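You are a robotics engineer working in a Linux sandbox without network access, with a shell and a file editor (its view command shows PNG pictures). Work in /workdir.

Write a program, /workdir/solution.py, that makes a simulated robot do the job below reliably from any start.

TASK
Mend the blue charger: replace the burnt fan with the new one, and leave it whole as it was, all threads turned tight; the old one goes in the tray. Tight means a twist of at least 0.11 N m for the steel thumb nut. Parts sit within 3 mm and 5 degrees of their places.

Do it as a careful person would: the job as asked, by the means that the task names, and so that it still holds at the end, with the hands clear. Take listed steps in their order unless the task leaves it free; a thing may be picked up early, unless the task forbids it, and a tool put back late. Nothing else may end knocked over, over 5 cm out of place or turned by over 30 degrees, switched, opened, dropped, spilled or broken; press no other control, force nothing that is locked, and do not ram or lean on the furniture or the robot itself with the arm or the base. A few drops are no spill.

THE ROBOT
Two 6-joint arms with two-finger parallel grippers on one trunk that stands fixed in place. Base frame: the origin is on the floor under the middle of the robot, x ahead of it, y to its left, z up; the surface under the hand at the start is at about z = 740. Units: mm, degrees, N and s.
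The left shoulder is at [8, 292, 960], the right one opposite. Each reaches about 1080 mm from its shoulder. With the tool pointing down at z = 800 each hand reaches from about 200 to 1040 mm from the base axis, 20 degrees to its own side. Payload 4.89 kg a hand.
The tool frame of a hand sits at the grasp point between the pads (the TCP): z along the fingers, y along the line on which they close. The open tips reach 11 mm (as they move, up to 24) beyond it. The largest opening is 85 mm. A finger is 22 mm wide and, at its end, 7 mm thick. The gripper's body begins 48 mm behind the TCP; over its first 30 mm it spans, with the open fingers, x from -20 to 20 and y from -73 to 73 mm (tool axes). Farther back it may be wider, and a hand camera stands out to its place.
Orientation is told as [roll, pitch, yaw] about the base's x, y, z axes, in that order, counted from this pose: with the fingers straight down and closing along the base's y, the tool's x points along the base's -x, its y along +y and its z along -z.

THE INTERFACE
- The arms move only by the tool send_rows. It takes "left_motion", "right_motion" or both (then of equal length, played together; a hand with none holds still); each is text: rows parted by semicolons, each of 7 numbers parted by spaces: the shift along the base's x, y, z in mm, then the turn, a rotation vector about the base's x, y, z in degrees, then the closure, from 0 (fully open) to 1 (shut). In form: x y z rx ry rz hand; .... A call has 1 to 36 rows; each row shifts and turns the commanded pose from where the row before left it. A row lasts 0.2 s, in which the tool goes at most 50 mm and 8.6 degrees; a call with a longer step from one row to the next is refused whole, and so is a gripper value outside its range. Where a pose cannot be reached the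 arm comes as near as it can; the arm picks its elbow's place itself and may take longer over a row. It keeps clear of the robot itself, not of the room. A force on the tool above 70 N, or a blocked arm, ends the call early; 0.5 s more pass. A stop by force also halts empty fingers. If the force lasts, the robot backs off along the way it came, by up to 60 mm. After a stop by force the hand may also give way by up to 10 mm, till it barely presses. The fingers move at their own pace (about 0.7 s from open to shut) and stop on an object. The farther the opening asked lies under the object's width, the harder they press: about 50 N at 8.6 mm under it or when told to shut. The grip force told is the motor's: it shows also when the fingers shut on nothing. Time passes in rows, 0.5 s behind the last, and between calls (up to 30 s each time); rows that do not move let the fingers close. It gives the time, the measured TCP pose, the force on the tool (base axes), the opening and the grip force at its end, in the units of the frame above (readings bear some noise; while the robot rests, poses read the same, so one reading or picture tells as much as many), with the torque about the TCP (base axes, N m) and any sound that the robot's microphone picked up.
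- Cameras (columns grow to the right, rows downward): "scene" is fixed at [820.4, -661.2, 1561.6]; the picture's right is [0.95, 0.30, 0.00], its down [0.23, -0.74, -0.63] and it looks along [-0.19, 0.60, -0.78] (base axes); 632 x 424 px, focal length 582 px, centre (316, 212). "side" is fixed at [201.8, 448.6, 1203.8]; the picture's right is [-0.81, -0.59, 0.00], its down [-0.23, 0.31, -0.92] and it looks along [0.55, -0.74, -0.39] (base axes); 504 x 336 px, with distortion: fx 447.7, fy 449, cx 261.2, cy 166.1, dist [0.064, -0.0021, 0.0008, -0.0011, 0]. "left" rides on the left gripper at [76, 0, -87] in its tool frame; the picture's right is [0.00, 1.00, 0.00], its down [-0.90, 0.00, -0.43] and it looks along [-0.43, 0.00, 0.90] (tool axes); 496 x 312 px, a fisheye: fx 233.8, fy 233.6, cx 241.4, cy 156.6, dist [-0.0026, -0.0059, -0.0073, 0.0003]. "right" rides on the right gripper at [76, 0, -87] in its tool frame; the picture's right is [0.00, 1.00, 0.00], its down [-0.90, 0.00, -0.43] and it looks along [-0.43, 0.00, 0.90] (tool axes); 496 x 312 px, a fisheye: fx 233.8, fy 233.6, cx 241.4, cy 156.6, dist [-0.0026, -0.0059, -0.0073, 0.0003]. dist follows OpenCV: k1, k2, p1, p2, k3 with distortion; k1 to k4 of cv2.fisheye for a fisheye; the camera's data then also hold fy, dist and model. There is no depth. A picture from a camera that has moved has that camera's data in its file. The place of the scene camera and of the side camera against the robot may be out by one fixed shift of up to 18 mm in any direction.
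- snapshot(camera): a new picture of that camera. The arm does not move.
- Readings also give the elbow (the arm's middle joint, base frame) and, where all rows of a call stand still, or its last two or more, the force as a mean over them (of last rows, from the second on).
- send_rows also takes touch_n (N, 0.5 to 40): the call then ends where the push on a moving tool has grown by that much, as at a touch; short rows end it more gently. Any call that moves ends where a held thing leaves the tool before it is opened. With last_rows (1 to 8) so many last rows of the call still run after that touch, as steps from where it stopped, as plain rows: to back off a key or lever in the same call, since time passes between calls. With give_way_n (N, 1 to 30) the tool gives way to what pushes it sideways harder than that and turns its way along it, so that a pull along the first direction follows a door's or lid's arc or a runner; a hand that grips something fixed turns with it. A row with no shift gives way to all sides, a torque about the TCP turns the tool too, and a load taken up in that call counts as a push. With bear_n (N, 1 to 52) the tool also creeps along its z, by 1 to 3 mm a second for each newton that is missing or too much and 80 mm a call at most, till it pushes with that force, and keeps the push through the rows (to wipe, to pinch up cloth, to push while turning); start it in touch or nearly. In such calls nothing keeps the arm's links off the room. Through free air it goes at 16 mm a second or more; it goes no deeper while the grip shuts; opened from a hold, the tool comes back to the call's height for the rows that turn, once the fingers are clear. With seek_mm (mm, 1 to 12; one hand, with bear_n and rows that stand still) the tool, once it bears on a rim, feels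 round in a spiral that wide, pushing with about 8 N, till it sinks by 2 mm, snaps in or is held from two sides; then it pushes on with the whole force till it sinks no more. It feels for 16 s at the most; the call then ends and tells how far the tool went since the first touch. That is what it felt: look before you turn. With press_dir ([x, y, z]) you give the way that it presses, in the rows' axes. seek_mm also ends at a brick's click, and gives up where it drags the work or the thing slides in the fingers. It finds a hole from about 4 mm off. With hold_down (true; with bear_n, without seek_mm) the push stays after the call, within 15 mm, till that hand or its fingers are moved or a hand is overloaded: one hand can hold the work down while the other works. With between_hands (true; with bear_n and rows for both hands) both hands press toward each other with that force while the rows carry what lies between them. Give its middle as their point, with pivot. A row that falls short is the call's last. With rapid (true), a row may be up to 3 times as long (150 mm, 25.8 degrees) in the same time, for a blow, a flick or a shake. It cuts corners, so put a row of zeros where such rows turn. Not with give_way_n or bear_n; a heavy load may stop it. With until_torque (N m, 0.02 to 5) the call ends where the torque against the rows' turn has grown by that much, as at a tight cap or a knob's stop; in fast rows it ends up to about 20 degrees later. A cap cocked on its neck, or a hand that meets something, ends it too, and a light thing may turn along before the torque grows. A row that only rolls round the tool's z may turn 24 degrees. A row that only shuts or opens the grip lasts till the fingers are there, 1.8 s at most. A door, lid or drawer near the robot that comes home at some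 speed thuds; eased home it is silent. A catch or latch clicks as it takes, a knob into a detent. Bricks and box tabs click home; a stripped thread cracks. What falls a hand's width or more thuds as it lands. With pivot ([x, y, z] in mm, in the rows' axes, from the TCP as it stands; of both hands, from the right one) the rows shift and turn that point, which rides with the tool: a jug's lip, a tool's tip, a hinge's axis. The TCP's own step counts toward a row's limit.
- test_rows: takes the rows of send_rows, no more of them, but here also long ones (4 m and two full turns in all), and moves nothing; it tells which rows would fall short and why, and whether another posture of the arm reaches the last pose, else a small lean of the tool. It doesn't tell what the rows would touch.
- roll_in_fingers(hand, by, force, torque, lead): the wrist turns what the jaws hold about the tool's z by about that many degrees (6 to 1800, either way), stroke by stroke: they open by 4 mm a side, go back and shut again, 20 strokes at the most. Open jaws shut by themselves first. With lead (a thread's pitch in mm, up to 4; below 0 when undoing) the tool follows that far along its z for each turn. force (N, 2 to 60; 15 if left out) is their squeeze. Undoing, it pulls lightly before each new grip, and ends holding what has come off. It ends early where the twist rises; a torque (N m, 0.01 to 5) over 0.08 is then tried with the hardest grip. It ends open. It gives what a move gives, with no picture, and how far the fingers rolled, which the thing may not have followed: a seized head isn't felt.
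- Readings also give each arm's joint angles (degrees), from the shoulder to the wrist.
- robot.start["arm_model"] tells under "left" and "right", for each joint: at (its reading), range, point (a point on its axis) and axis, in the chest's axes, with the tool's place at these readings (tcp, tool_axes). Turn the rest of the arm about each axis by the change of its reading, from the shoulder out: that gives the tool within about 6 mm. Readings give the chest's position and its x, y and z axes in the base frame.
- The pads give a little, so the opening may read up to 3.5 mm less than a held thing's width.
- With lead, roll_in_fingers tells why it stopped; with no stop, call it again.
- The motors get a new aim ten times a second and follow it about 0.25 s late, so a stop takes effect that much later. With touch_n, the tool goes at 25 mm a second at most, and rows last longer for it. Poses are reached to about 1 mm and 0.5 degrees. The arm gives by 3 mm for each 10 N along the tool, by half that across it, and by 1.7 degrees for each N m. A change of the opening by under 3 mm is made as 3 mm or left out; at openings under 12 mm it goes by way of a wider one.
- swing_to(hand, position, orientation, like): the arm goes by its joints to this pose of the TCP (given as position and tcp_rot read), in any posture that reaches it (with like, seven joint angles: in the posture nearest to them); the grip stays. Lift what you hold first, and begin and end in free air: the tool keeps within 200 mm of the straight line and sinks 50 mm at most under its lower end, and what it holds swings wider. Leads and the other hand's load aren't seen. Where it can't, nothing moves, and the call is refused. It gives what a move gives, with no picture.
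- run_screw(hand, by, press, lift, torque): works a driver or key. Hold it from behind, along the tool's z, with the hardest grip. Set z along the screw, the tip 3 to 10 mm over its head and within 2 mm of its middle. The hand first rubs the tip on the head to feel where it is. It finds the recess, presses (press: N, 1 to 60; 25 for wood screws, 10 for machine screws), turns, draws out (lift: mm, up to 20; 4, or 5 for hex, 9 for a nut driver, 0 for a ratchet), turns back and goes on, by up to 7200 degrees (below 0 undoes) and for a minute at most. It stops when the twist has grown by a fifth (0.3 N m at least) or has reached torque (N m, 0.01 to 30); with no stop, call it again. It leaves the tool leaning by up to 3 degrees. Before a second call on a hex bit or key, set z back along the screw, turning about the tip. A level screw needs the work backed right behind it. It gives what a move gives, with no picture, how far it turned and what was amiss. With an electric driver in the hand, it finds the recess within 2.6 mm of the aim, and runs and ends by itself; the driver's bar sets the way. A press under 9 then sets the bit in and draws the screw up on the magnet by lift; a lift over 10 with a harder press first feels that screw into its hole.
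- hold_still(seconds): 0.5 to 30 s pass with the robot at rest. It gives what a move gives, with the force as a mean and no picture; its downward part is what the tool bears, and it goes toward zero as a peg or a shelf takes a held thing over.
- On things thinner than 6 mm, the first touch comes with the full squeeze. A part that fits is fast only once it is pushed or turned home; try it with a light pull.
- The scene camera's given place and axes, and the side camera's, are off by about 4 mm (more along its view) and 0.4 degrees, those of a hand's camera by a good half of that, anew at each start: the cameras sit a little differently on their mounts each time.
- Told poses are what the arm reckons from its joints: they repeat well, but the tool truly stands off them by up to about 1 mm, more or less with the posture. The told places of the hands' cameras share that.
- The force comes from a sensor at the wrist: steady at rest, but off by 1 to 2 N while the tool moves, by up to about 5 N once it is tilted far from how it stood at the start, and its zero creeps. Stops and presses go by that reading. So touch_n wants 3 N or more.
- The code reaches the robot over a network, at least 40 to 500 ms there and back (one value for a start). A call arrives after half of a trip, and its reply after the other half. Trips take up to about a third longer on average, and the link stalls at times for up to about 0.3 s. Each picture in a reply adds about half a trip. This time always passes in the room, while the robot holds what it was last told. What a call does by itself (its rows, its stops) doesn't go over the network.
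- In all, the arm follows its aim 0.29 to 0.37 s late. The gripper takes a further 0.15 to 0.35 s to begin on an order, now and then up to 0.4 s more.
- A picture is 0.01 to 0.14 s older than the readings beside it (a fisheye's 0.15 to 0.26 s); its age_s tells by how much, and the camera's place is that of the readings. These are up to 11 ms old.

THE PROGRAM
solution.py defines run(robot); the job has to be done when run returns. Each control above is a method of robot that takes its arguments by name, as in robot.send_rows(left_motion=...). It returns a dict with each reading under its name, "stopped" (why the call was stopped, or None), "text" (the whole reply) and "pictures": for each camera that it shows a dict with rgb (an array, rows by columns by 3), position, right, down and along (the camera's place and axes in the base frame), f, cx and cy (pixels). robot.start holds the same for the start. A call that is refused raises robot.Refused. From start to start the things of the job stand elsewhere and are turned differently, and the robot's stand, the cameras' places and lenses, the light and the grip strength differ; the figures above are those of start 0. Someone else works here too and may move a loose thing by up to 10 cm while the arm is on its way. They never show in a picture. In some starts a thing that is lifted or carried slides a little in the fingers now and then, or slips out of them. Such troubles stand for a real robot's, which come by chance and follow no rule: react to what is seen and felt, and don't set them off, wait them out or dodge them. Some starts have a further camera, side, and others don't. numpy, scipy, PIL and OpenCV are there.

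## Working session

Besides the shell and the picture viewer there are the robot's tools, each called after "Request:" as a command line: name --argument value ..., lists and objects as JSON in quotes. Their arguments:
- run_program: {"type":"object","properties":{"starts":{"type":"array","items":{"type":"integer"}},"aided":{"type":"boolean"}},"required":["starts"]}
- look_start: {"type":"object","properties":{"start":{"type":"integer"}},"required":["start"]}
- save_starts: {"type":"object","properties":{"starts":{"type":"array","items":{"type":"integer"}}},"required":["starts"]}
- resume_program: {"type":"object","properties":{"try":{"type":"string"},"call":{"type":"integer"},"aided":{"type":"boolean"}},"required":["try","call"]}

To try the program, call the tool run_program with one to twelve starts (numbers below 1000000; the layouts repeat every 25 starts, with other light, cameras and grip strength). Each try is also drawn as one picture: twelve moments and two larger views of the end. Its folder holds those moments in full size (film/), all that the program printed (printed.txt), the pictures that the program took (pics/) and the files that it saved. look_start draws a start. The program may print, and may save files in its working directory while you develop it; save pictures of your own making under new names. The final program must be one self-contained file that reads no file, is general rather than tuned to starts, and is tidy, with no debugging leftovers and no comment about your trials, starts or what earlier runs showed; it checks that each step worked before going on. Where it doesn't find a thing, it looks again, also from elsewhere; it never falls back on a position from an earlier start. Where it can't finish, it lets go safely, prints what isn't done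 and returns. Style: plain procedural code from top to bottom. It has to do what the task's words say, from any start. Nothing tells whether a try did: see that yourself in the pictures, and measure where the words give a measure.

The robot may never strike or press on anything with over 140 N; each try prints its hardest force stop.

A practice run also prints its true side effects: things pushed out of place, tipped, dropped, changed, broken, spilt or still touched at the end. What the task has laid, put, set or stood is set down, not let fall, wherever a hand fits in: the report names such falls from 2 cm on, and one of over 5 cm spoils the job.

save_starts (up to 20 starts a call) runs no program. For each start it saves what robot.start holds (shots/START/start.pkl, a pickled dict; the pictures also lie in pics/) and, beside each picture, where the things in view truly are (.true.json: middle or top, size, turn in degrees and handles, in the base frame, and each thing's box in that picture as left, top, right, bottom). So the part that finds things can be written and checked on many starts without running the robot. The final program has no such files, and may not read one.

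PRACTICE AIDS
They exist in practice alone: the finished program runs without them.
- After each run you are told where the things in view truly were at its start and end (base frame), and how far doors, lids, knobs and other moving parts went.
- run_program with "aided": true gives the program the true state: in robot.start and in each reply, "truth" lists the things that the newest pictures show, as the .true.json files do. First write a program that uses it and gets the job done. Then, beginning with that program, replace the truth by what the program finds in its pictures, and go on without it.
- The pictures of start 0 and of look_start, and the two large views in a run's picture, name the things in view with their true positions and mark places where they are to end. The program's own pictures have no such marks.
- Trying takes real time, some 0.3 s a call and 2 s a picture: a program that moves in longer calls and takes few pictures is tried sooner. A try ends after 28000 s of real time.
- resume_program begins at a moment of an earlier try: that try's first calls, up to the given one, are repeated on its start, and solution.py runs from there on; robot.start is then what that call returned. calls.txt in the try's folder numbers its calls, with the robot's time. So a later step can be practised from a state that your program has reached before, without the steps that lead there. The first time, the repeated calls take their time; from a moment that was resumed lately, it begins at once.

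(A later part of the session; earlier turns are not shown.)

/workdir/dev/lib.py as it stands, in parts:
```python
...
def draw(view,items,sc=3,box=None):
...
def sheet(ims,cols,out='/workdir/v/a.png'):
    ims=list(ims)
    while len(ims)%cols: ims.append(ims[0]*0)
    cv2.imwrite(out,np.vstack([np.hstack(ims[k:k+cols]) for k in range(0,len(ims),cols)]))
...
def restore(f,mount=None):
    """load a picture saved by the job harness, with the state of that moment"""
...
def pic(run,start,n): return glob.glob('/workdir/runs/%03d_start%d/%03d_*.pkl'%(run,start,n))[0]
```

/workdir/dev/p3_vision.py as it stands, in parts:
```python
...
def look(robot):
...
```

Request:
run_program --starts '[101,130,113,149,115]'

```text
start 101: the program ran to its end; ended at 696 s after 368 calls; force stops 0; side effects: none; picture: runs/016_start101/film.png
truly, at the start (base frame, mm): blue charger middle [657.0, -105.0, 795.0], turned -97.0 degrees; new fan middle [596.0, -268.0, 754.0], turned 53.0 degrees; white dust filter middle [657.0, -105.0, 828.0], turned -97.0 degrees; grey finger guard middle [657.0, -105.0, 837.0], turned -97.0 degrees; steel thumb nut middle [636.0, -77.0, 848.0], turned -97.0 degrees; steel thumb nut middle [679.0, -133.0, 848.0], turned -97.0 degrees; burnt fan middle [657.0, -109.0, 810.0], turned -97.0 degrees; tray top [659.0, 90.0, 746.0], turned -90.0 degrees; silver finned converter middle [644.0, 211.0, 752.0], turned 3.0 degrees; brown return box right front ear middle [556.0, 300.0, 741.0], turned to -0.0 degrees (shut 90.0, open 0.0); brown return box right side middle [626.0, 300.0, 741.0], turned to 0.0 degrees (shut 90.0, open 0.0); tray middle [659.0, 90.0, 754.0], turned -90.0 degrees; brown return box inner wall middle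 [513.0, 400.0, 741.0], turned to 0.0 degrees (shut 90.0, open 0.0); brown return box wall top middle [535.0, 400.0, 741.0], turned to -0.0 degrees (shut 90.0, open 0.0); brown return box right back ear middle [693.0, 300.0, 741.0], turned to 0.0 degrees (shut 90.0, open 0.0); brown return box front wall middle [557.0, 400.0, 741.0], turned to -0.0 degrees (shut 90.0, open 0.0)
truly, at the end (base frame, mm): blue charger middle [657.0, -105.0, 795.0], turned -98.0 degrees; new fan middle [656.0, -109.0, 810.0], turned -97.0 degrees; white dust filter middle [658.0, -105.0, 828.0], turned -97.0 degrees; grey finger guard middle [802.0, -37.0, 746.0], turned -30.0 degrees; steel thumb nut middle [547.0, -96.0, 749.0], turned -134.0 degrees; steel thumb nut middle [767.0, -122.0, 749.0], turned 46.0 degrees; burnt fan middle [660.0, 90.0, 758.0], turned -90.0 degrees; tray top [659.0, 90.0, 746.0], turned -90.0 degrees; fan leaflet middle [1008.0, -69.0, 874.0], turned -89.0 degrees; tray middle [659.0, 90.0, 754.0], turned -90.0 degrees; brown return box inner wall middle [513.0, 400.0, 741.0], turned to 0.0 degrees (shut 90.0, open 0.0); brown return box left front ear middle [556.0, 501.0, 741.0], turned to -0.0 degrees (shut 90.0, open 0.0); brown return box wall top middle [535.0, 400.0, 741.0], turned to -0.0 degrees (shut 90.0, open 0.0); brown return box front wall middle [557.0, 400.0, 741.0], turned to -0.0 degrees (shut 90.0, open 0.0); brown return box left side middle [626.0, 501.0, 741.0], turned to 0.0 degrees (shut 90.0, open 0.0); silver finned converter middle [644.0, 211.0, 752.0], turned 3.0 degrees
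truly, parts that move: brown return box right front ear turns from 90 (shut) to 0 (open) degrees: -0 at the start, -0 to -0 on the way, -0 at the end; brown return box right side turns from 90 (shut) to 0 (open) degrees: 0 at the start, 0 to 0 on the way, 0 at the end; brown return box inner wall turns from 90 (shut) to 0 (open) degrees: 0 at the start, 0 to 0 on the way, 0 at the end; brown return box wall top turns from 90 (shut) to 0 (open) degrees: -0 at the start, -0 to -0 on the way, -0 at the end; brown return box right back ear turns from 90 (shut) to 0 (open) degrees: 0 at the start, 0 to 0 on the way, 0 at the end; brown return box front wall turns from 90 (shut) to 0 (open) degrees: -0 at the start, -0 to -0 on the way, -0 at the end; brown return box left front ear turns from 90 (shut) to 0 (open) degrees: -0 at the start, -0 to -0 on the way, -0 at the end; brown return box left side turns from 90 (shut) to 0 (open) degrees: 0 at the start, 0 to 0 on the way, 0 at the end
Mishap: the charger has moved.
Mishap: the charger has moved.
Mishap: the charger has moved.
Mishap: the charger has moved.
Mishap: the charger has moved.
Mishap: the guard did not go home.
Mishap: the charger has moved.
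Stopped: the guard could not be brought to its place. Not done: put the guard back, screw the first nut tight, screw the second nut tight.

start 130: the program ran to its end; ended at 631 s after 320 calls; force stops 0; side effects: none; picture: runs/016_start130/film.png
truly, at the start (base frame, mm): blue charger middle [847.0, -6.0, 795.0], turned -78.0 degrees; new fan middle [684.0, 21.0, 754.0], turned -132.0 degrees; white dust filter middle [847.0, -6.0, 828.0], turned -78.0 degrees; grey finger guard middle [847.0, -6.0, 837.0], turned -78.0 degrees; steel thumb nut middle [817.0, 13.0, 848.0], turned -78.0 degrees; steel thumb nut middle [877.0, -25.0, 848.0], turned -78.0 degrees; burnt fan middle [848.0, -11.0, 810.0], turned -78.0 degrees; tray top [810.0, 190.0, 746.0], turned -90.0 degrees
truly, at the end (base frame, mm): blue charger middle [847.0, -6.0, 795.0], turned -78.0 degrees; new fan middle [848.0, -11.0, 810.0], turned -78.0 degrees; white dust filter middle [847.0, -7.0, 828.0], turned -78.0 degrees; grey finger guard middle [838.0, -18.0, 837.0], turned -161.0 degrees; steel thumb nut middle [745.0, -65.0, 749.0], turned -78.0 degrees; steel thumb nut middle [836.0, -158.0, 749.0], turned -1.0 degrees; burnt fan middle [807.0, 187.0, 758.0], turned -91.0 degrees; tray top [810.0, 190.0, 746.0], turned -90.0 degrees; fan leaflet middle [1066.0, 34.0, 874.0], turned -87.0 degrees; tray middle [810.0, 190.0, 754.0], turned -90.0 degrees; brown return box inner wall middle [663.0, 500.0, 741.0], turned to 0.0 degrees (shut 90.0, open 0.0); brown return box wall top middle [685.0, 500.0, 741.0], turned to -0.0 degrees (shut 90.0, open 0.0); brown return box front wall middle [708.0, 500.0, 741.0], turned to -0.0 degrees (shut 90.0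, open 0.0); brown return box right front ear middle [707.0, 400.0, 741.0], turned to -0.0 degrees (shut 90.0, open 0.0); silver finned converter middle [794.0, 310.0, 752.0], turned 3.0 degrees; brown return box left front ear middle [707.0, 600.0, 741.0], turned to -0.0 degrees (shut 90.0, open 0.0)
truly, parts that move: brown return box inner wall turns from 90 (shut) to 0 (open) degrees: 0 at the start, 0 to 0 on the way, 0 at the end; brown return box wall top turns from 90 (shut) to 0 (open) degrees: -0 at the start, -0 to -0 on the way, -0 at the end; brown return box front wall turns from 90 (shut) to 0 (open) degrees: -0 at the start, -0 to -0 on the way, -0 at the end; brown return box right front ear turns from 90 (shut) to 0 (open) degrees: -0 at the start, -0 to -0 on the way, -0 at the end; brown return box left front ear turns from 90 (shut) to 0 (open) degrees: -0 at the start, -0 to -0 on the way, -0 at the end; brown return box right back ear turns from 90 (shut) to 0 (open) degrees: 0 at the start, 0 to 0 on the way, 0 at the end; brown return box right side turns from 90 (shut) to 0 (open) degrees: 0 at the start, 0 to 0 on the way, 0 at the end; brown return box right lid wing turns from 90 (shut) to 0 (open) degrees: 0 at the start, 0 to 0 on the way, 0 at the end
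Mishap: the guard has moved.
Mishap: the guard did not go home.
Mishap: the guard does not sit right in the fingers.
Mishap: the guard does not sit right in the fingers.
Mishap: the charger has moved.
Mishap: the guard does not sit on the studs.
Stopped: the guard could not be brought to its place. Not done: put the guard back, screw the first nut tight, screw the second nut tight.

start 113: the program ran to its end; ended at 486 s after 251 calls; force stops 0; side effects: none; picture: runs/016_start113/film.png
truly, at the start (base frame, mm): blue charger middle [681.0, -78.0, 795.0], turned -119.0 degrees; new fan middle [771.0, -275.0, 754.0], turned -112.0 degrees; white dust filter middle [681.0, -78.0, 828.0], turned -119.0 degrees; grey finger guard middle [681.0, -78.0, 837.0], turned -119.0 degrees; steel thumb nut middle [671.0, -44.0, 848.0], turned -119.0 degrees; steel thumb nut middle [691.0, -112.0, 848.0], turned -119.0 degrees; burnt fan middle [679.0, -82.0, 810.0], turned -119.0 degrees; tray top [710.0, 90.0, 746.0], turned -90.0 degrees; brown return box right front ear middle [607.0, 300.0, 741.0], turned to -0.0 degrees (shut 90.0, open 0.0); silver finned converter middle [694.0, 210.0, 752.0], turned 3.0 degrees; brown return box right side middle [676.0, 299.0, 741.0], turned to 0.0 degrees (shut 90.0, open 0.0); tray middle [710.0, 90.0, 754.0], turned -90.0 degrees; brown return box inner wall middle [563.0, 400.0, 741.0], turned to 0.0 degrees (shut 90.0, open 0.0); brown return box wall top middle [585.0, 400.0, 741.0], turned to -0.0 degrees (shut 90.0, open 0.0); brown return box front wall middle [608.0, 400.0, 741.0], turned to -0.0 degrees (shut 90.0, open 0.0); brown return box right back ear middle [743.0, 300.0, 741.0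], turned to 0.0 degrees (shut 90.0, open 0.0)
truly, at the end (base frame, mm): blue charger middle [681.0, -78.0, 795.0], turned -119.0 degrees; new fan middle [686.0, -251.0, 754.0], turned -120.0 degrees; white dust filter middle [577.0, 66.0, 747.0], turned -120.0 degrees; grey finger guard middle [590.0, -220.0, 746.0], turned -120.0 degrees; steel thumb nut middle [782.0, -128.0, 749.0], turned 6.0 degrees; steel thumb nut middle [585.0, -20.0, 749.0], turned -163.0 degrees; burnt fan middle [709.0, 91.0, 758.0], turned -90.0 degrees; tray top [710.0, 90.0, 746.0], turned -90.0 degrees; brown return box inner wall middle [563.0, 400.0, 741.0], turned to 0.0 degrees (shut 90.0, open 0.0); brown return box wall top middle [585.0, 400.0, 741.0], turned to -0.0 degrees (shut 90.0, open 0.0); brown return box left front ear middle [607.0, 500.0, 741.0], turned to -0.0 degrees (shut 90.0, open 0.0); brown return box front wall middle [608.0, 400.0, 741.0], turned to -0.0 degrees (shut 90.0, open 0.0); fan leaflet middle [990.0, -69.0, 874.0], turned -108.0 degrees; brown return box left side middle [676.0, 501.0, 741.0], turned to 0.0 degrees (shut 90.0, open 0.0); brown return box right front ear middle [607.0, 300.0, 741.0], turned to -0.0 degrees (shut 90.0, open 0.0); brown return box middle [676.0, 400.0, 741.0], turned -90.0 degrees
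truly, parts that move: brown return box right front ear turns from 90 (shut) to 0 (open) degrees: -0 at the start, -0 to -0 on the way, -0 at the end; brown return box right side turns from 90 (shut) to 0 (open) degrees: 0 at the start, 0 to 0 on the way, 0 at the end; brown return box inner wall turns from 90 (shut) to 0 (open) degrees: 0 at the start, 0 to 0 on the way, 0 at the end; brown return box wall top turns from 90 (shut) to 0 (open) degrees: -0 at the start, -0 to -0 on the way, -0 at the end; brown return box front wall turns from 90 (shut) to 0 (open) degrees: -0 at the start, -0 to -0 on the way, -0 at the end; brown return box right back ear turns from 90 (shut) to 0 (open) degrees: 0 at the start, 0 to 0 on the way, 0 at the end; brown return box left front ear turns from 90 (shut) to 0 (open) degrees: -0 at the start, -0 to -0 on the way, -0 at the end; brown return box left side turns from 90 (shut) to 0 (open) degrees: 0 at the start, 0 to 0 on the way, 0 at the end
Mishap: the charger has moved.
Mishap: the charger has moved.
Mishap: the charger has moved.
Mishap: the charger has moved.
Mishap: the charger has moved.
Mishap: the charger has moved.
Mishap: the charger has moved.
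Stopped: the new fan could not be brought to its place. Not done: fit the new fan, put the filter back, put the guard back, screw the first nut tight, screw the second nut tight.

start 149: the program ran to its end; ended at 621 s after 377 calls; force stops 0; side effects: none; picture: runs/016_start149/film.png
truly, at the start (base frame, mm): blue charger middle [713.0, -154.0, 795.0], turned -104.0 degrees; new fan middle [618.0, -315.0, 754.0], turned 159.0 degrees; white dust filter middle [713.0, -154.0, 828.0], turned -104.0 degrees; grey finger guard middle [713.0, -154.0, 837.0], turned -104.0 degrees; steel thumb nut middle [695.0, -124.0, 848.0], turned -104.0 degrees; steel thumb nut middle [731.0, -184.0, 848.0], turned -104.0 degrees; burnt fan middle [712.0, -158.0, 810.0], turned -104.0 degrees; tray top [875.0, -174.0, 746.0], turned 161.0 degrees; brown return box right front ear middle [657.0, 250.0, 741.0], turned to -0.0 degrees (shut 90.0, open 0.0); silver finned converter middle [744.0, 160.0, 752.0], turned 3.0 degrees; brown return box right side middle [726.0, 249.0, 741.0], turned to 0.0 degrees (shut 90.0, open 0.0); brown return box inner wall middle [613.0, 350.0, 741.0], turned to 0.0 degrees (shut 90.0, open 0.0); brown return box wall top middle [635.0, 350.0, 741.0], turned to -0.0 degrees (shut 90.0, open 0.0); brown return box front wall middle [658.0, 350.0, 741.0], turned to -0.0 degrees (shut 90.0, open 0.0); brown return box right back ear middle [793.0, 250.0, 741.0], turned to 0.0 degrees (shut 90.0, open 0.0); brown return box middle [726.0, 350.0, 741.0], turned -90.0 degrees
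truly, at the end (base frame, mm): blue charger middle [714.0, -155.0, 795.0], turned -105.0 degrees; new fan middle [712.0, -160.0, 810.0], turned -105.0 degrees; white dust filter middle [714.0, -156.0, 828.0], turned -105.0 degrees; grey finger guard middle [665.0, 36.0, 746.0], turned -120.0 degrees; steel thumb nut middle [607.0, -115.0, 749.0], turned -134.0 degrees; steel thumb nut middle [624.0, -47.0, 749.0], turned 47.0 degrees; burnt fan middle [876.0, -174.0, 758.0], turned 160.0 degrees; tray top [875.0, -174.0, 746.0], turned 160.0 degrees; silver finned converter middle [744.0, 160.0, 752.0], turned 3.0 degrees; brown return box right front ear middle [657.0, 250.0, 741.0], turned to -0.0 degrees (shut 90.0, open 0.0); brown return box right side middle [726.0, 249.0, 741.0], turned to 0.0 degrees (shut 90.0, open 0.0); brown return box right back ear middle [793.0, 250.0, 741.0], turned to 0.0 degrees (shut 90.0, open 0.0); tray middle [875.0, -174.0, 754.0], turned 160.0 degrees; brown return box right lid wing middle [859.0, 260.0, 741.0], turned to 0.0 degrees (shut 90.0, open 0.0); brown return box inner wall middle [613.0, 350.0, 741.0], turned to 0.0 degrees (shut 90.0, open 0.0); brown return box left front ear middle [657.0, 450.0, 741.0], turned to -0.0 degrees (shut 90.0, open 0.0)
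truly, parts that move: brown return box right front ear turns from 90 (shut) to 0 (open) degrees: -0 at the start, -0 to -0 on the way, -0 at the end; brown return box right side turns from 90 (shut) to 0 (open) degrees: 0 at the start, 0 to 0 on the way, 0 at the end; brown return box inner wall turns from 90 (shut) to 0 (open) degrees: 0 at the start, 0 to 0 on the way, 0 at the end; brown return box wall top turns from 90 (shut) to 0 (open) degrees: -0 at the start, -0 to -0 on the way, -0 at the end; brown return box front wall turns from 90 (shut) to 0 (open) degrees: -0 at the start, -0 to -0 on the way, -0 at the end; brown return box right back ear turns from 90 (shut) to 0 (open) degrees: 0 at the start, 0 to 0 on the way, 0 at the end; brown return box left front ear turns from 90 (shut) to 0 (open) degrees: -0 at the start, -0 to -0 on the way, -0 at the end; brown return box left side turns from 90 (shut) to 0 (open) degrees: 0 at the start, 0 to 0 on the way, 0 at the end
Mishap: the charger has moved.
Mishap: the charger has moved.
Mishap: the charger has moved.
Mishap: the charger has moved.
Mishap: the guard did not go home.
Mishap: the charger has moved.
Stopped: the guard could not be brought to its place. Not done: put the guard back, screw the first nut tight, screw the second nut tight.

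start 115: the program ran to its end; ended at 541 s after 276 calls; force stops 0; side effects: none; picture: runs/016_start115/film.png
truly, at the start (base frame, mm): blue charger middle [883.0, -63.0, 795.0], turned -123.0 degrees; new fan middle [728.0, -75.0, 754.0], turned -150.0 degrees; white dust filter middle [883.0, -63.0, 828.0], turned -123.0 degrees; grey finger guard middle [883.0, -63.0, 837.0], turned -123.0 degrees; steel thumb nut middle [876.0, -29.0, 848.0], turned -123.0 degrees; steel thumb nut middle [891.0, -98.0, 848.0], turned -123.0 degrees; burnt fan middle [881.0, -67.0, 810.0], turned -123.0 degrees; tray top [809.0, 140.0, 746.0], turned -90.0 degrees; brown return box right front ear middle [706.0, 350.0, 741.0], turned to -0.0 degrees (shut 90.0, open 0.0); silver finned converter middle [794.0, 261.0, 752.0], turned 3.0 degrees; tray middle [809.0, 140.0, 754.0], turned -90.0 degrees; brown return box right side middle [776.0, 350.0, 741.0], turned to 0.0 degrees (shut 90.0, open 0.0); brown return box inner wall middle [663.0, 450.0, 741.0], turned to 0.0 degrees (shut 90.0, open 0.0)
truly, at the end (base frame, mm): blue charger middle [883.0, -63.0, 795.0], turned -123.0 degrees; new fan middle [880.0, -67.0, 810.0], turned -123.0 degrees; white dust filter middle [783.0, 13.0, 747.0], turned 75.0 degrees; grey finger guard middle [681.0, 40.0, 746.0], turned -120.0 degrees; steel thumb nut middle [805.0, -188.0, 749.0], turned -88.0 degrees; steel thumb nut middle [860.0, -230.0, 749.0], turned -32.0 degrees; burnt fan middle [810.0, 137.0, 758.0], turned -91.0 degrees; tray top [809.0, 140.0, 746.0], turned -90.0 degrees; tray middle [809.0, 140.0, 754.0], turned -90.0 degrees; silver finned converter middle [794.0, 261.0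, 752.0], turned 3.0 degrees; fan leaflet middle [1143.0, -12.0, 874.0], turned -82.0 degrees; brown return box inner wall middle [663.0, 450.0, 741.0], turned to 0.0 degrees (shut 90.0, open 0.0); brown return box wall top middle [685.0, 450.0, 741.0], turned to -0.0 degrees (shut 90.0, open 0.0); brown return box right side middle [776.0, 350.0, 741.0], turned to 0.0 degrees (shut 90.0, open 0.0); brown return box front wall middle [707.0, 450.0, 741.0], turned to -0.0 degrees (shut 90.0, open 0.0); brown return box right back ear middle [843.0, 350.0, 741.0], turned to 0.0 degrees (shut 90.0, open 0.0)
truly, parts that move: brown return box right front ear turns from 90 (shut) to 0 (open) degrees: -0 at the start, -0 to -0 on the way, -0 at the end; brown return box right side turns from 90 (shut) to 0 (open) degrees: 0 at the start, 0 to 0 on the way, 0 at the end; brown return box inner wall turns from 90 (shut) to 0 (open) degrees: 0 at the start, 0 to 0 on the way, 0 at the end; brown return box wall top turns from 90 (shut) to 0 (open) degrees: -0 at the start, -0 to -0 on the way, -0 at the end; brown return box front wall turns from 90 (shut) to 0 (open) degrees: -0 at the start, -0 to -0 on the way, -0 at the end; brown return box left front ear turns from 90 (shut) to 0 (open) degrees: -0 at the start, -0 to -0 on the way, -0 at the end; brown return box right back ear turns from 90 (shut) to 0 (open) degrees: 0 at the start, 0 to 0 on the way, 0 at the end; brown return box right lid wing turns from 90 (shut) to 0 (open) degrees: 0 at the start, 0 to 0 on the way, 0 at the end
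Mishap: the charger has moved.
Mishap: the charger has moved.
Mishap: the charger has moved.
Mishap: the charger has moved.
Mishap: the charger has moved.
Mishap: the charger has moved.
Mishap: the charger has moved.
Stopped: the filter could not be brought to its place. Not done: put the filter back, put the guard back, screw the first nut tight, screw the second nut tight.
```

```bash
cd /workdir/runs; awk '/DONE 4/{f=1} f' 016_start101/log.txt | cut -c1-130 | head -64; echo; awk '/DONE 7/{f=1} f' 016_start130/log.txt | cut -c1-150 | head -30
```

```text
 363s c157 p26 DONE 4
 366s c159 p27 measure charger (658.3 -104.6 798.0 | -97.3) 0.99 1.00
 366s c159 p27 stack old fan (658.2 -104.8 798.0 | -97.4) 1.00
 370s c163 p28 measure charger (658.1 -105.2 798.0 | -97.3) 0.95 0.84
 387s c170 p29 measure tray (660.0 89.9 742.0 | 90.1) 0.91 0.99
 389s c172 p30 grip old fan (-0.7 -0.2 -27.1 | 0.1) 0.00 1.00 1.00
 400s c176 p31 grip old fan (-0.4 -0.3 -27.1 | 0.1) 0.00 1.00 1.00
 400s c176 p31 down old fan True (660.3 94.6 746.2 | -89.9) 746.08
 405s c180 p32 measure tray (660.1 90.3 742.0 | 90.1) 0.94 1.00
 408s c182 p33 measure old fan (661.0 94.8 746.0 | -89.9) 0.91 0.93
 408s c182 p33 DONE 5
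 411s c184 p34 measure new fan (594.0 -272.3 742.0 | 52.7) 0.96 0.94
 411s c184 p34 plug [0.31 0.01 0.01 0.01]
 416s c188 p35 measure new fan (593.8 -272.5 742.0 | 52.8) 0.99 1.00
 437s c199 p36 measure charger (658.3 -101.8 798.0 | -97.3) 0.98 0.90
 437s c199 p36 stack None (657.9 -104.7 798.0 | -97.3) 0.99
 440s c202 p37 grip new fan (-0.0 0.4 -26.8 | -0.2) 0.00 1.00 0.98
 440s c202 p37 measure charger (658.1 -104.7 798.0 | -97.3) 0.99 1.00
 452s c209 p37 tips False 7.10
 459s c212 p38 grip new fan (0.3 0.1 -27.3 | -0.3) 0.00 0.81 0.76
 459s c212 p38 home new fan True -0.32
 464s c216 p39 measure charger (657.9 -105.8 798.0 | -97.4) 0.98 0.92
 464s c216 p39 stack new fan (657.9 -104.7 798.0 | -97.4) 1.00
 464s c216 p39 DONE 6
 467s c218 p40 measure filter (534.8 -10.2 742.0 | -164.7) 0.96 1.00
 473s c222 p41 measure filter (535.0 -10.0 742.0 | -164.8) 0.96 1.00
 491s c233 p42 measure charger (657.1 -114.4 798.0 | -97.3) 0.99 0.75
 491s c233 p42 stack new fan (657.6 -114.1 798.0 | -97.0) 0.10
 494s c236 p43 grip filter (-0.5 -0.4 -20.7 | 0.3) 0.00 1.00 1.00
 494s c236 p43 measure charger (658.0 -105.3 798.0 | -97.3) 0.99 1.00
 494s c236 p43 PRINT Mishap: the charger has moved.
 498s c239 p44 measure charger (657.4 -111.1 798.0 | -97.3) 0.98 0.90
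 498s c239 p44 stack new fan (657.6 -107.9 798.0 | -97.6) 0.52
 501s c242 p45 grip filter (-0.5 -0.2 -20.8 | 0.3) 0.00 1.00 1.00
 501s c242 p45 measure charger (657.9 -105.2 798.0 | -97.2) 0.99 1.00
 512s c249 p45 tips True -0.10
 518s c250 p45 !! None stopped in row 2 (right hand): it sank and bears again, or is held from two sides; the commanded pose is no
 518s c250 p45 seek clock: 517.9
 520s c252 p46 grip filter (-0.3 0.0 -20.7 | 0.1) 0.00 0.93 0.89
 520s c252 p46 home filter True 0.04
 525s c256 p47 measure charger (658.2 -104.6 798.0 | -97.3) 0.99 1.00
 525s c256 p47 stack filter (658.6 -104.9 798.0 | -97.0) 1.00
 525s c256 p47 DONE 7
 528s c258 p48 measure guard (777.9 -211.3 742.0 | -60.3) 0.80 0.99
 532s c262 p49 measure guard (777.3 -211.2 742.0 | -60.3) 0.86 0.90
 550s c273 p50 measure charger (657.0 -114.8 798.0 | -97.3) 0.99 0.75
 550s c273 p50 stack filter (656.8 -114.8 798.0 | -97.5) 0.01
 553s c276 p51 grip guard (-0.2 -0.4 -20.4 | 0.1) 0.00 1.00 1.00
 553s c276 p51 measure charger (658.1 -105.0 798.0 | -97.2) 0.99 1.00
 553s c276 p51 PRINT Mishap: the charger has moved.
 557s c279 p52 measure charger (656.1 -121.0 798.0 | 82.7) 0.99 0.71
 559s c281 p53 measure charger (657.2 -111.7 798.0 | -97.3) 0.98 0.69
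 561s c283 p54 measure charger (656.2 -121.3 798.0 | 82.7) 0.99 0.72
 563s c285 p55 measure charger (656.8 -113.7 798.0 | -97.4) 0.97 0.67
 567s c287 p56 lookout charger (635.0 -102.5 798.0 | 85.0) 0.34
 571s c289 p57 measure charger (639.4 -102.9 798.0 | -95.5) 0.02 0.00
 571s c289 p57 search charger (657.5 -110.0 798.0 | 80.0) 0.24
 574s c291 p58 measure charger (657.4 -110.0 798.0 | -97.2) 0.98 1.00
 576s c293 p59 measure charger (656.1 -121.3 798.0 | 82.7) 0.99 0.73
 578s c295 p60 measure charger (657.5 -110.6 798.0 | -97.4) 0.97 0.68
 582s c297 p61 lookout charger (740.0 -110.0 798.0 | 90.0) 0.19
 585s c299 p62 lookout charger (657.5 -110.0 798.0 | 85.0) 0.45
 590s c301 p63 measure charger (657.7 -110.0 798.0 | -97.4) 0.98 0.97
 592s c303 p64 measure charger (656.6 -119.1 798.0 | -97.3) 0.99 0.68

 532s c250 p45 DONE 7
 534s c252 p46 measure guard (717.5 -152.3 742.0 | -75.0) 0.78 0.95
 539s c256 p47 measure guard (706.8 -149.9 742.0 | -82.5) 0.20 0.16
 539s c256 p47 PRINT Mishap: the guard has moved.
 544s c260 p48 measure guard (705.8 -146.4 742.0 | -81.4) 0.18 0.21
 544s c260 p48 search guard (655.0 -152.5 742.0 | 24.0) 0.74
 547s c262 p49 measure guard (654.9 -153.7 742.0 | 23.6) 0.78 0.97
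 554s c266 p50 measure guard (654.9 -153.5 742.0 | 23.6) 0.90 0.99
 571s c276 p51 measure charger (846.1 -6.1 798.0 | -78.0) 0.98 0.99
 571s c276 p51 stack filter (846.0 -6.2 798.0 | -78.1) 1.00
 574s c279 p52 grip guard (-0.4 -0.0 -20.8 | -0.2) 0.00 1.00 1.00
 574s c279 p52 measure charger (846.2 -6.3 798.0 | -78.0) 0.99 1.00
 581s c282 p52 tips False 7.90
 585s c285 p53 grip guard (-6.1 0.1 -33.0 | -0.6) 13.24 0.68 0.44
 585s c285 p53 home guard True -11.62
 585s c285 p53 PRINT Mishap: the guard did not go home.
 588s c288 p54 measure charger (844.5 0.2 798.0 | -78.1) 0.98 0.87
 588s c288 p54 stack filter (844.2 0.7 798.0 | -78.4) 0.63
 592s c291 p55 grip guard (-1.8 0.1 -35.6 | -0.9) 12.47 0.57 0.41
 592s c291 p55 PRINT Mishap: the guard does not sit right in the fingers.
 595s c294 p56 measure charger (846.2 -6.1 798.0 | -77.9) 0.98 0.99
 595s c294 p56 stack filter (846.2 -6.2 798.0 | -78.1) 1.00
 599s c297 p57 grip guard (-1.4 -0.3 -36.2 | -0.2) 13.16 0.58 0.44
 599s c297 p57 PRINT Mishap: the guard does not sit right in the fingers.
 602s c300 p58 measure charger (846.1 -6.0 798.0 | -78.2) 0.98 0.91
 602s c300 p58 stack filter (846.2 -6.1 798.0 | -78.2) 1.00
 605s c303 p59 grip guard (-2.5 -0.1 -35.1 | -0.7) 11.65 0.60 0.46
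 605s c303 p59 measure charger (845.9 -6.2 798.0 | -78.2) 0.67 0.73
 605s c303 p59 PRINT Mishap: the charger has moved.
 609s c306 p60 measure charger (846.2 -6.0 798.0 | -78.1) 0.98 0.97
```

```bash
cd /workdir/dev; grep -B8 "did not go home" ../runs/016_start101/log.txt ../runs/016_start149/log.txt -h | cut -c1-150; cat > look.py <<'EOF'
from lib import *
import sys
# usage: look.py run start n n n ... ; crops round the hand unless -f
full='-f' in sys.argv; a=[x for x in sys.argv[1:] if x!='-f']
ims=[]
for x in a:
    r,s,n=map(int,x.split(':')); v=restore(pic(r,s,n)); im=draw(v,[],1 if full and len(a)>4 else 2 if full else 2,None if full else (121,50,361,290))
    cv2.putText(im,x,(5,20),0,0.6,(0,255,255),2); ims.append(im)
sheet(ims,3 if not full or len(a)>4 else 2)
EOF
python3 look.py 16:130:52 16:130:53 16:130:54 16:130:55 16:130:59 16:130:62
```

```text
 637s c339 p79 stack filter (658.7 -105.6 798.0 | -97.1) 1.00
 640s c342 p80 grip guard (-0.6 -0.2 -20.5 | 0.1) 0.00 1.00 1.00
 640s c342 p80 measure charger (658.0 -105.2 798.0 | -97.3) 0.99 1.00
 650s c348 p80 tips True 1.00
 663s c349 p80 !! None stopped in row 2 (right hand): it sank and bears again, or is held from two sides; the commanded pose is now the measured one [
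 663s c349 p80 seek clock: 662.6
 664s c351 p81 grip guard (-2.1 0.2 -26.6 | -0.0) 12.28 0.67 0.49
 664s c351 p81 home guard True -6.11
 664s c351 p81 PRINT Mishap: the guard did not go home.
--
 564s c347 p77 measure charger (713.2 -154.3 798.0 | -104.4) 0.98 1.00
 564s c347 p77 stack filter (713.0 -154.2 798.0 | -104.7) 1.00
 566s c350 p78 grip guard (0.1 -0.3 -20.3 | -0.3) 0.00 1.00 1.00
 566s c350 p78 measure charger (713.0 -154.4 798.0 | -104.3) 0.99 1.00
 576s c357 p78 tips True 0.80
 594s c358 p78 seek clock: 594.1
 596s c360 p79 grip guard (1.8 1.2 -30.0 | -0.2) 10.43 0.70 0.53
 596s c360 p79 home guard True -9.80
 596s c360 p79 PRINT Mishap: the guard did not go home.
```

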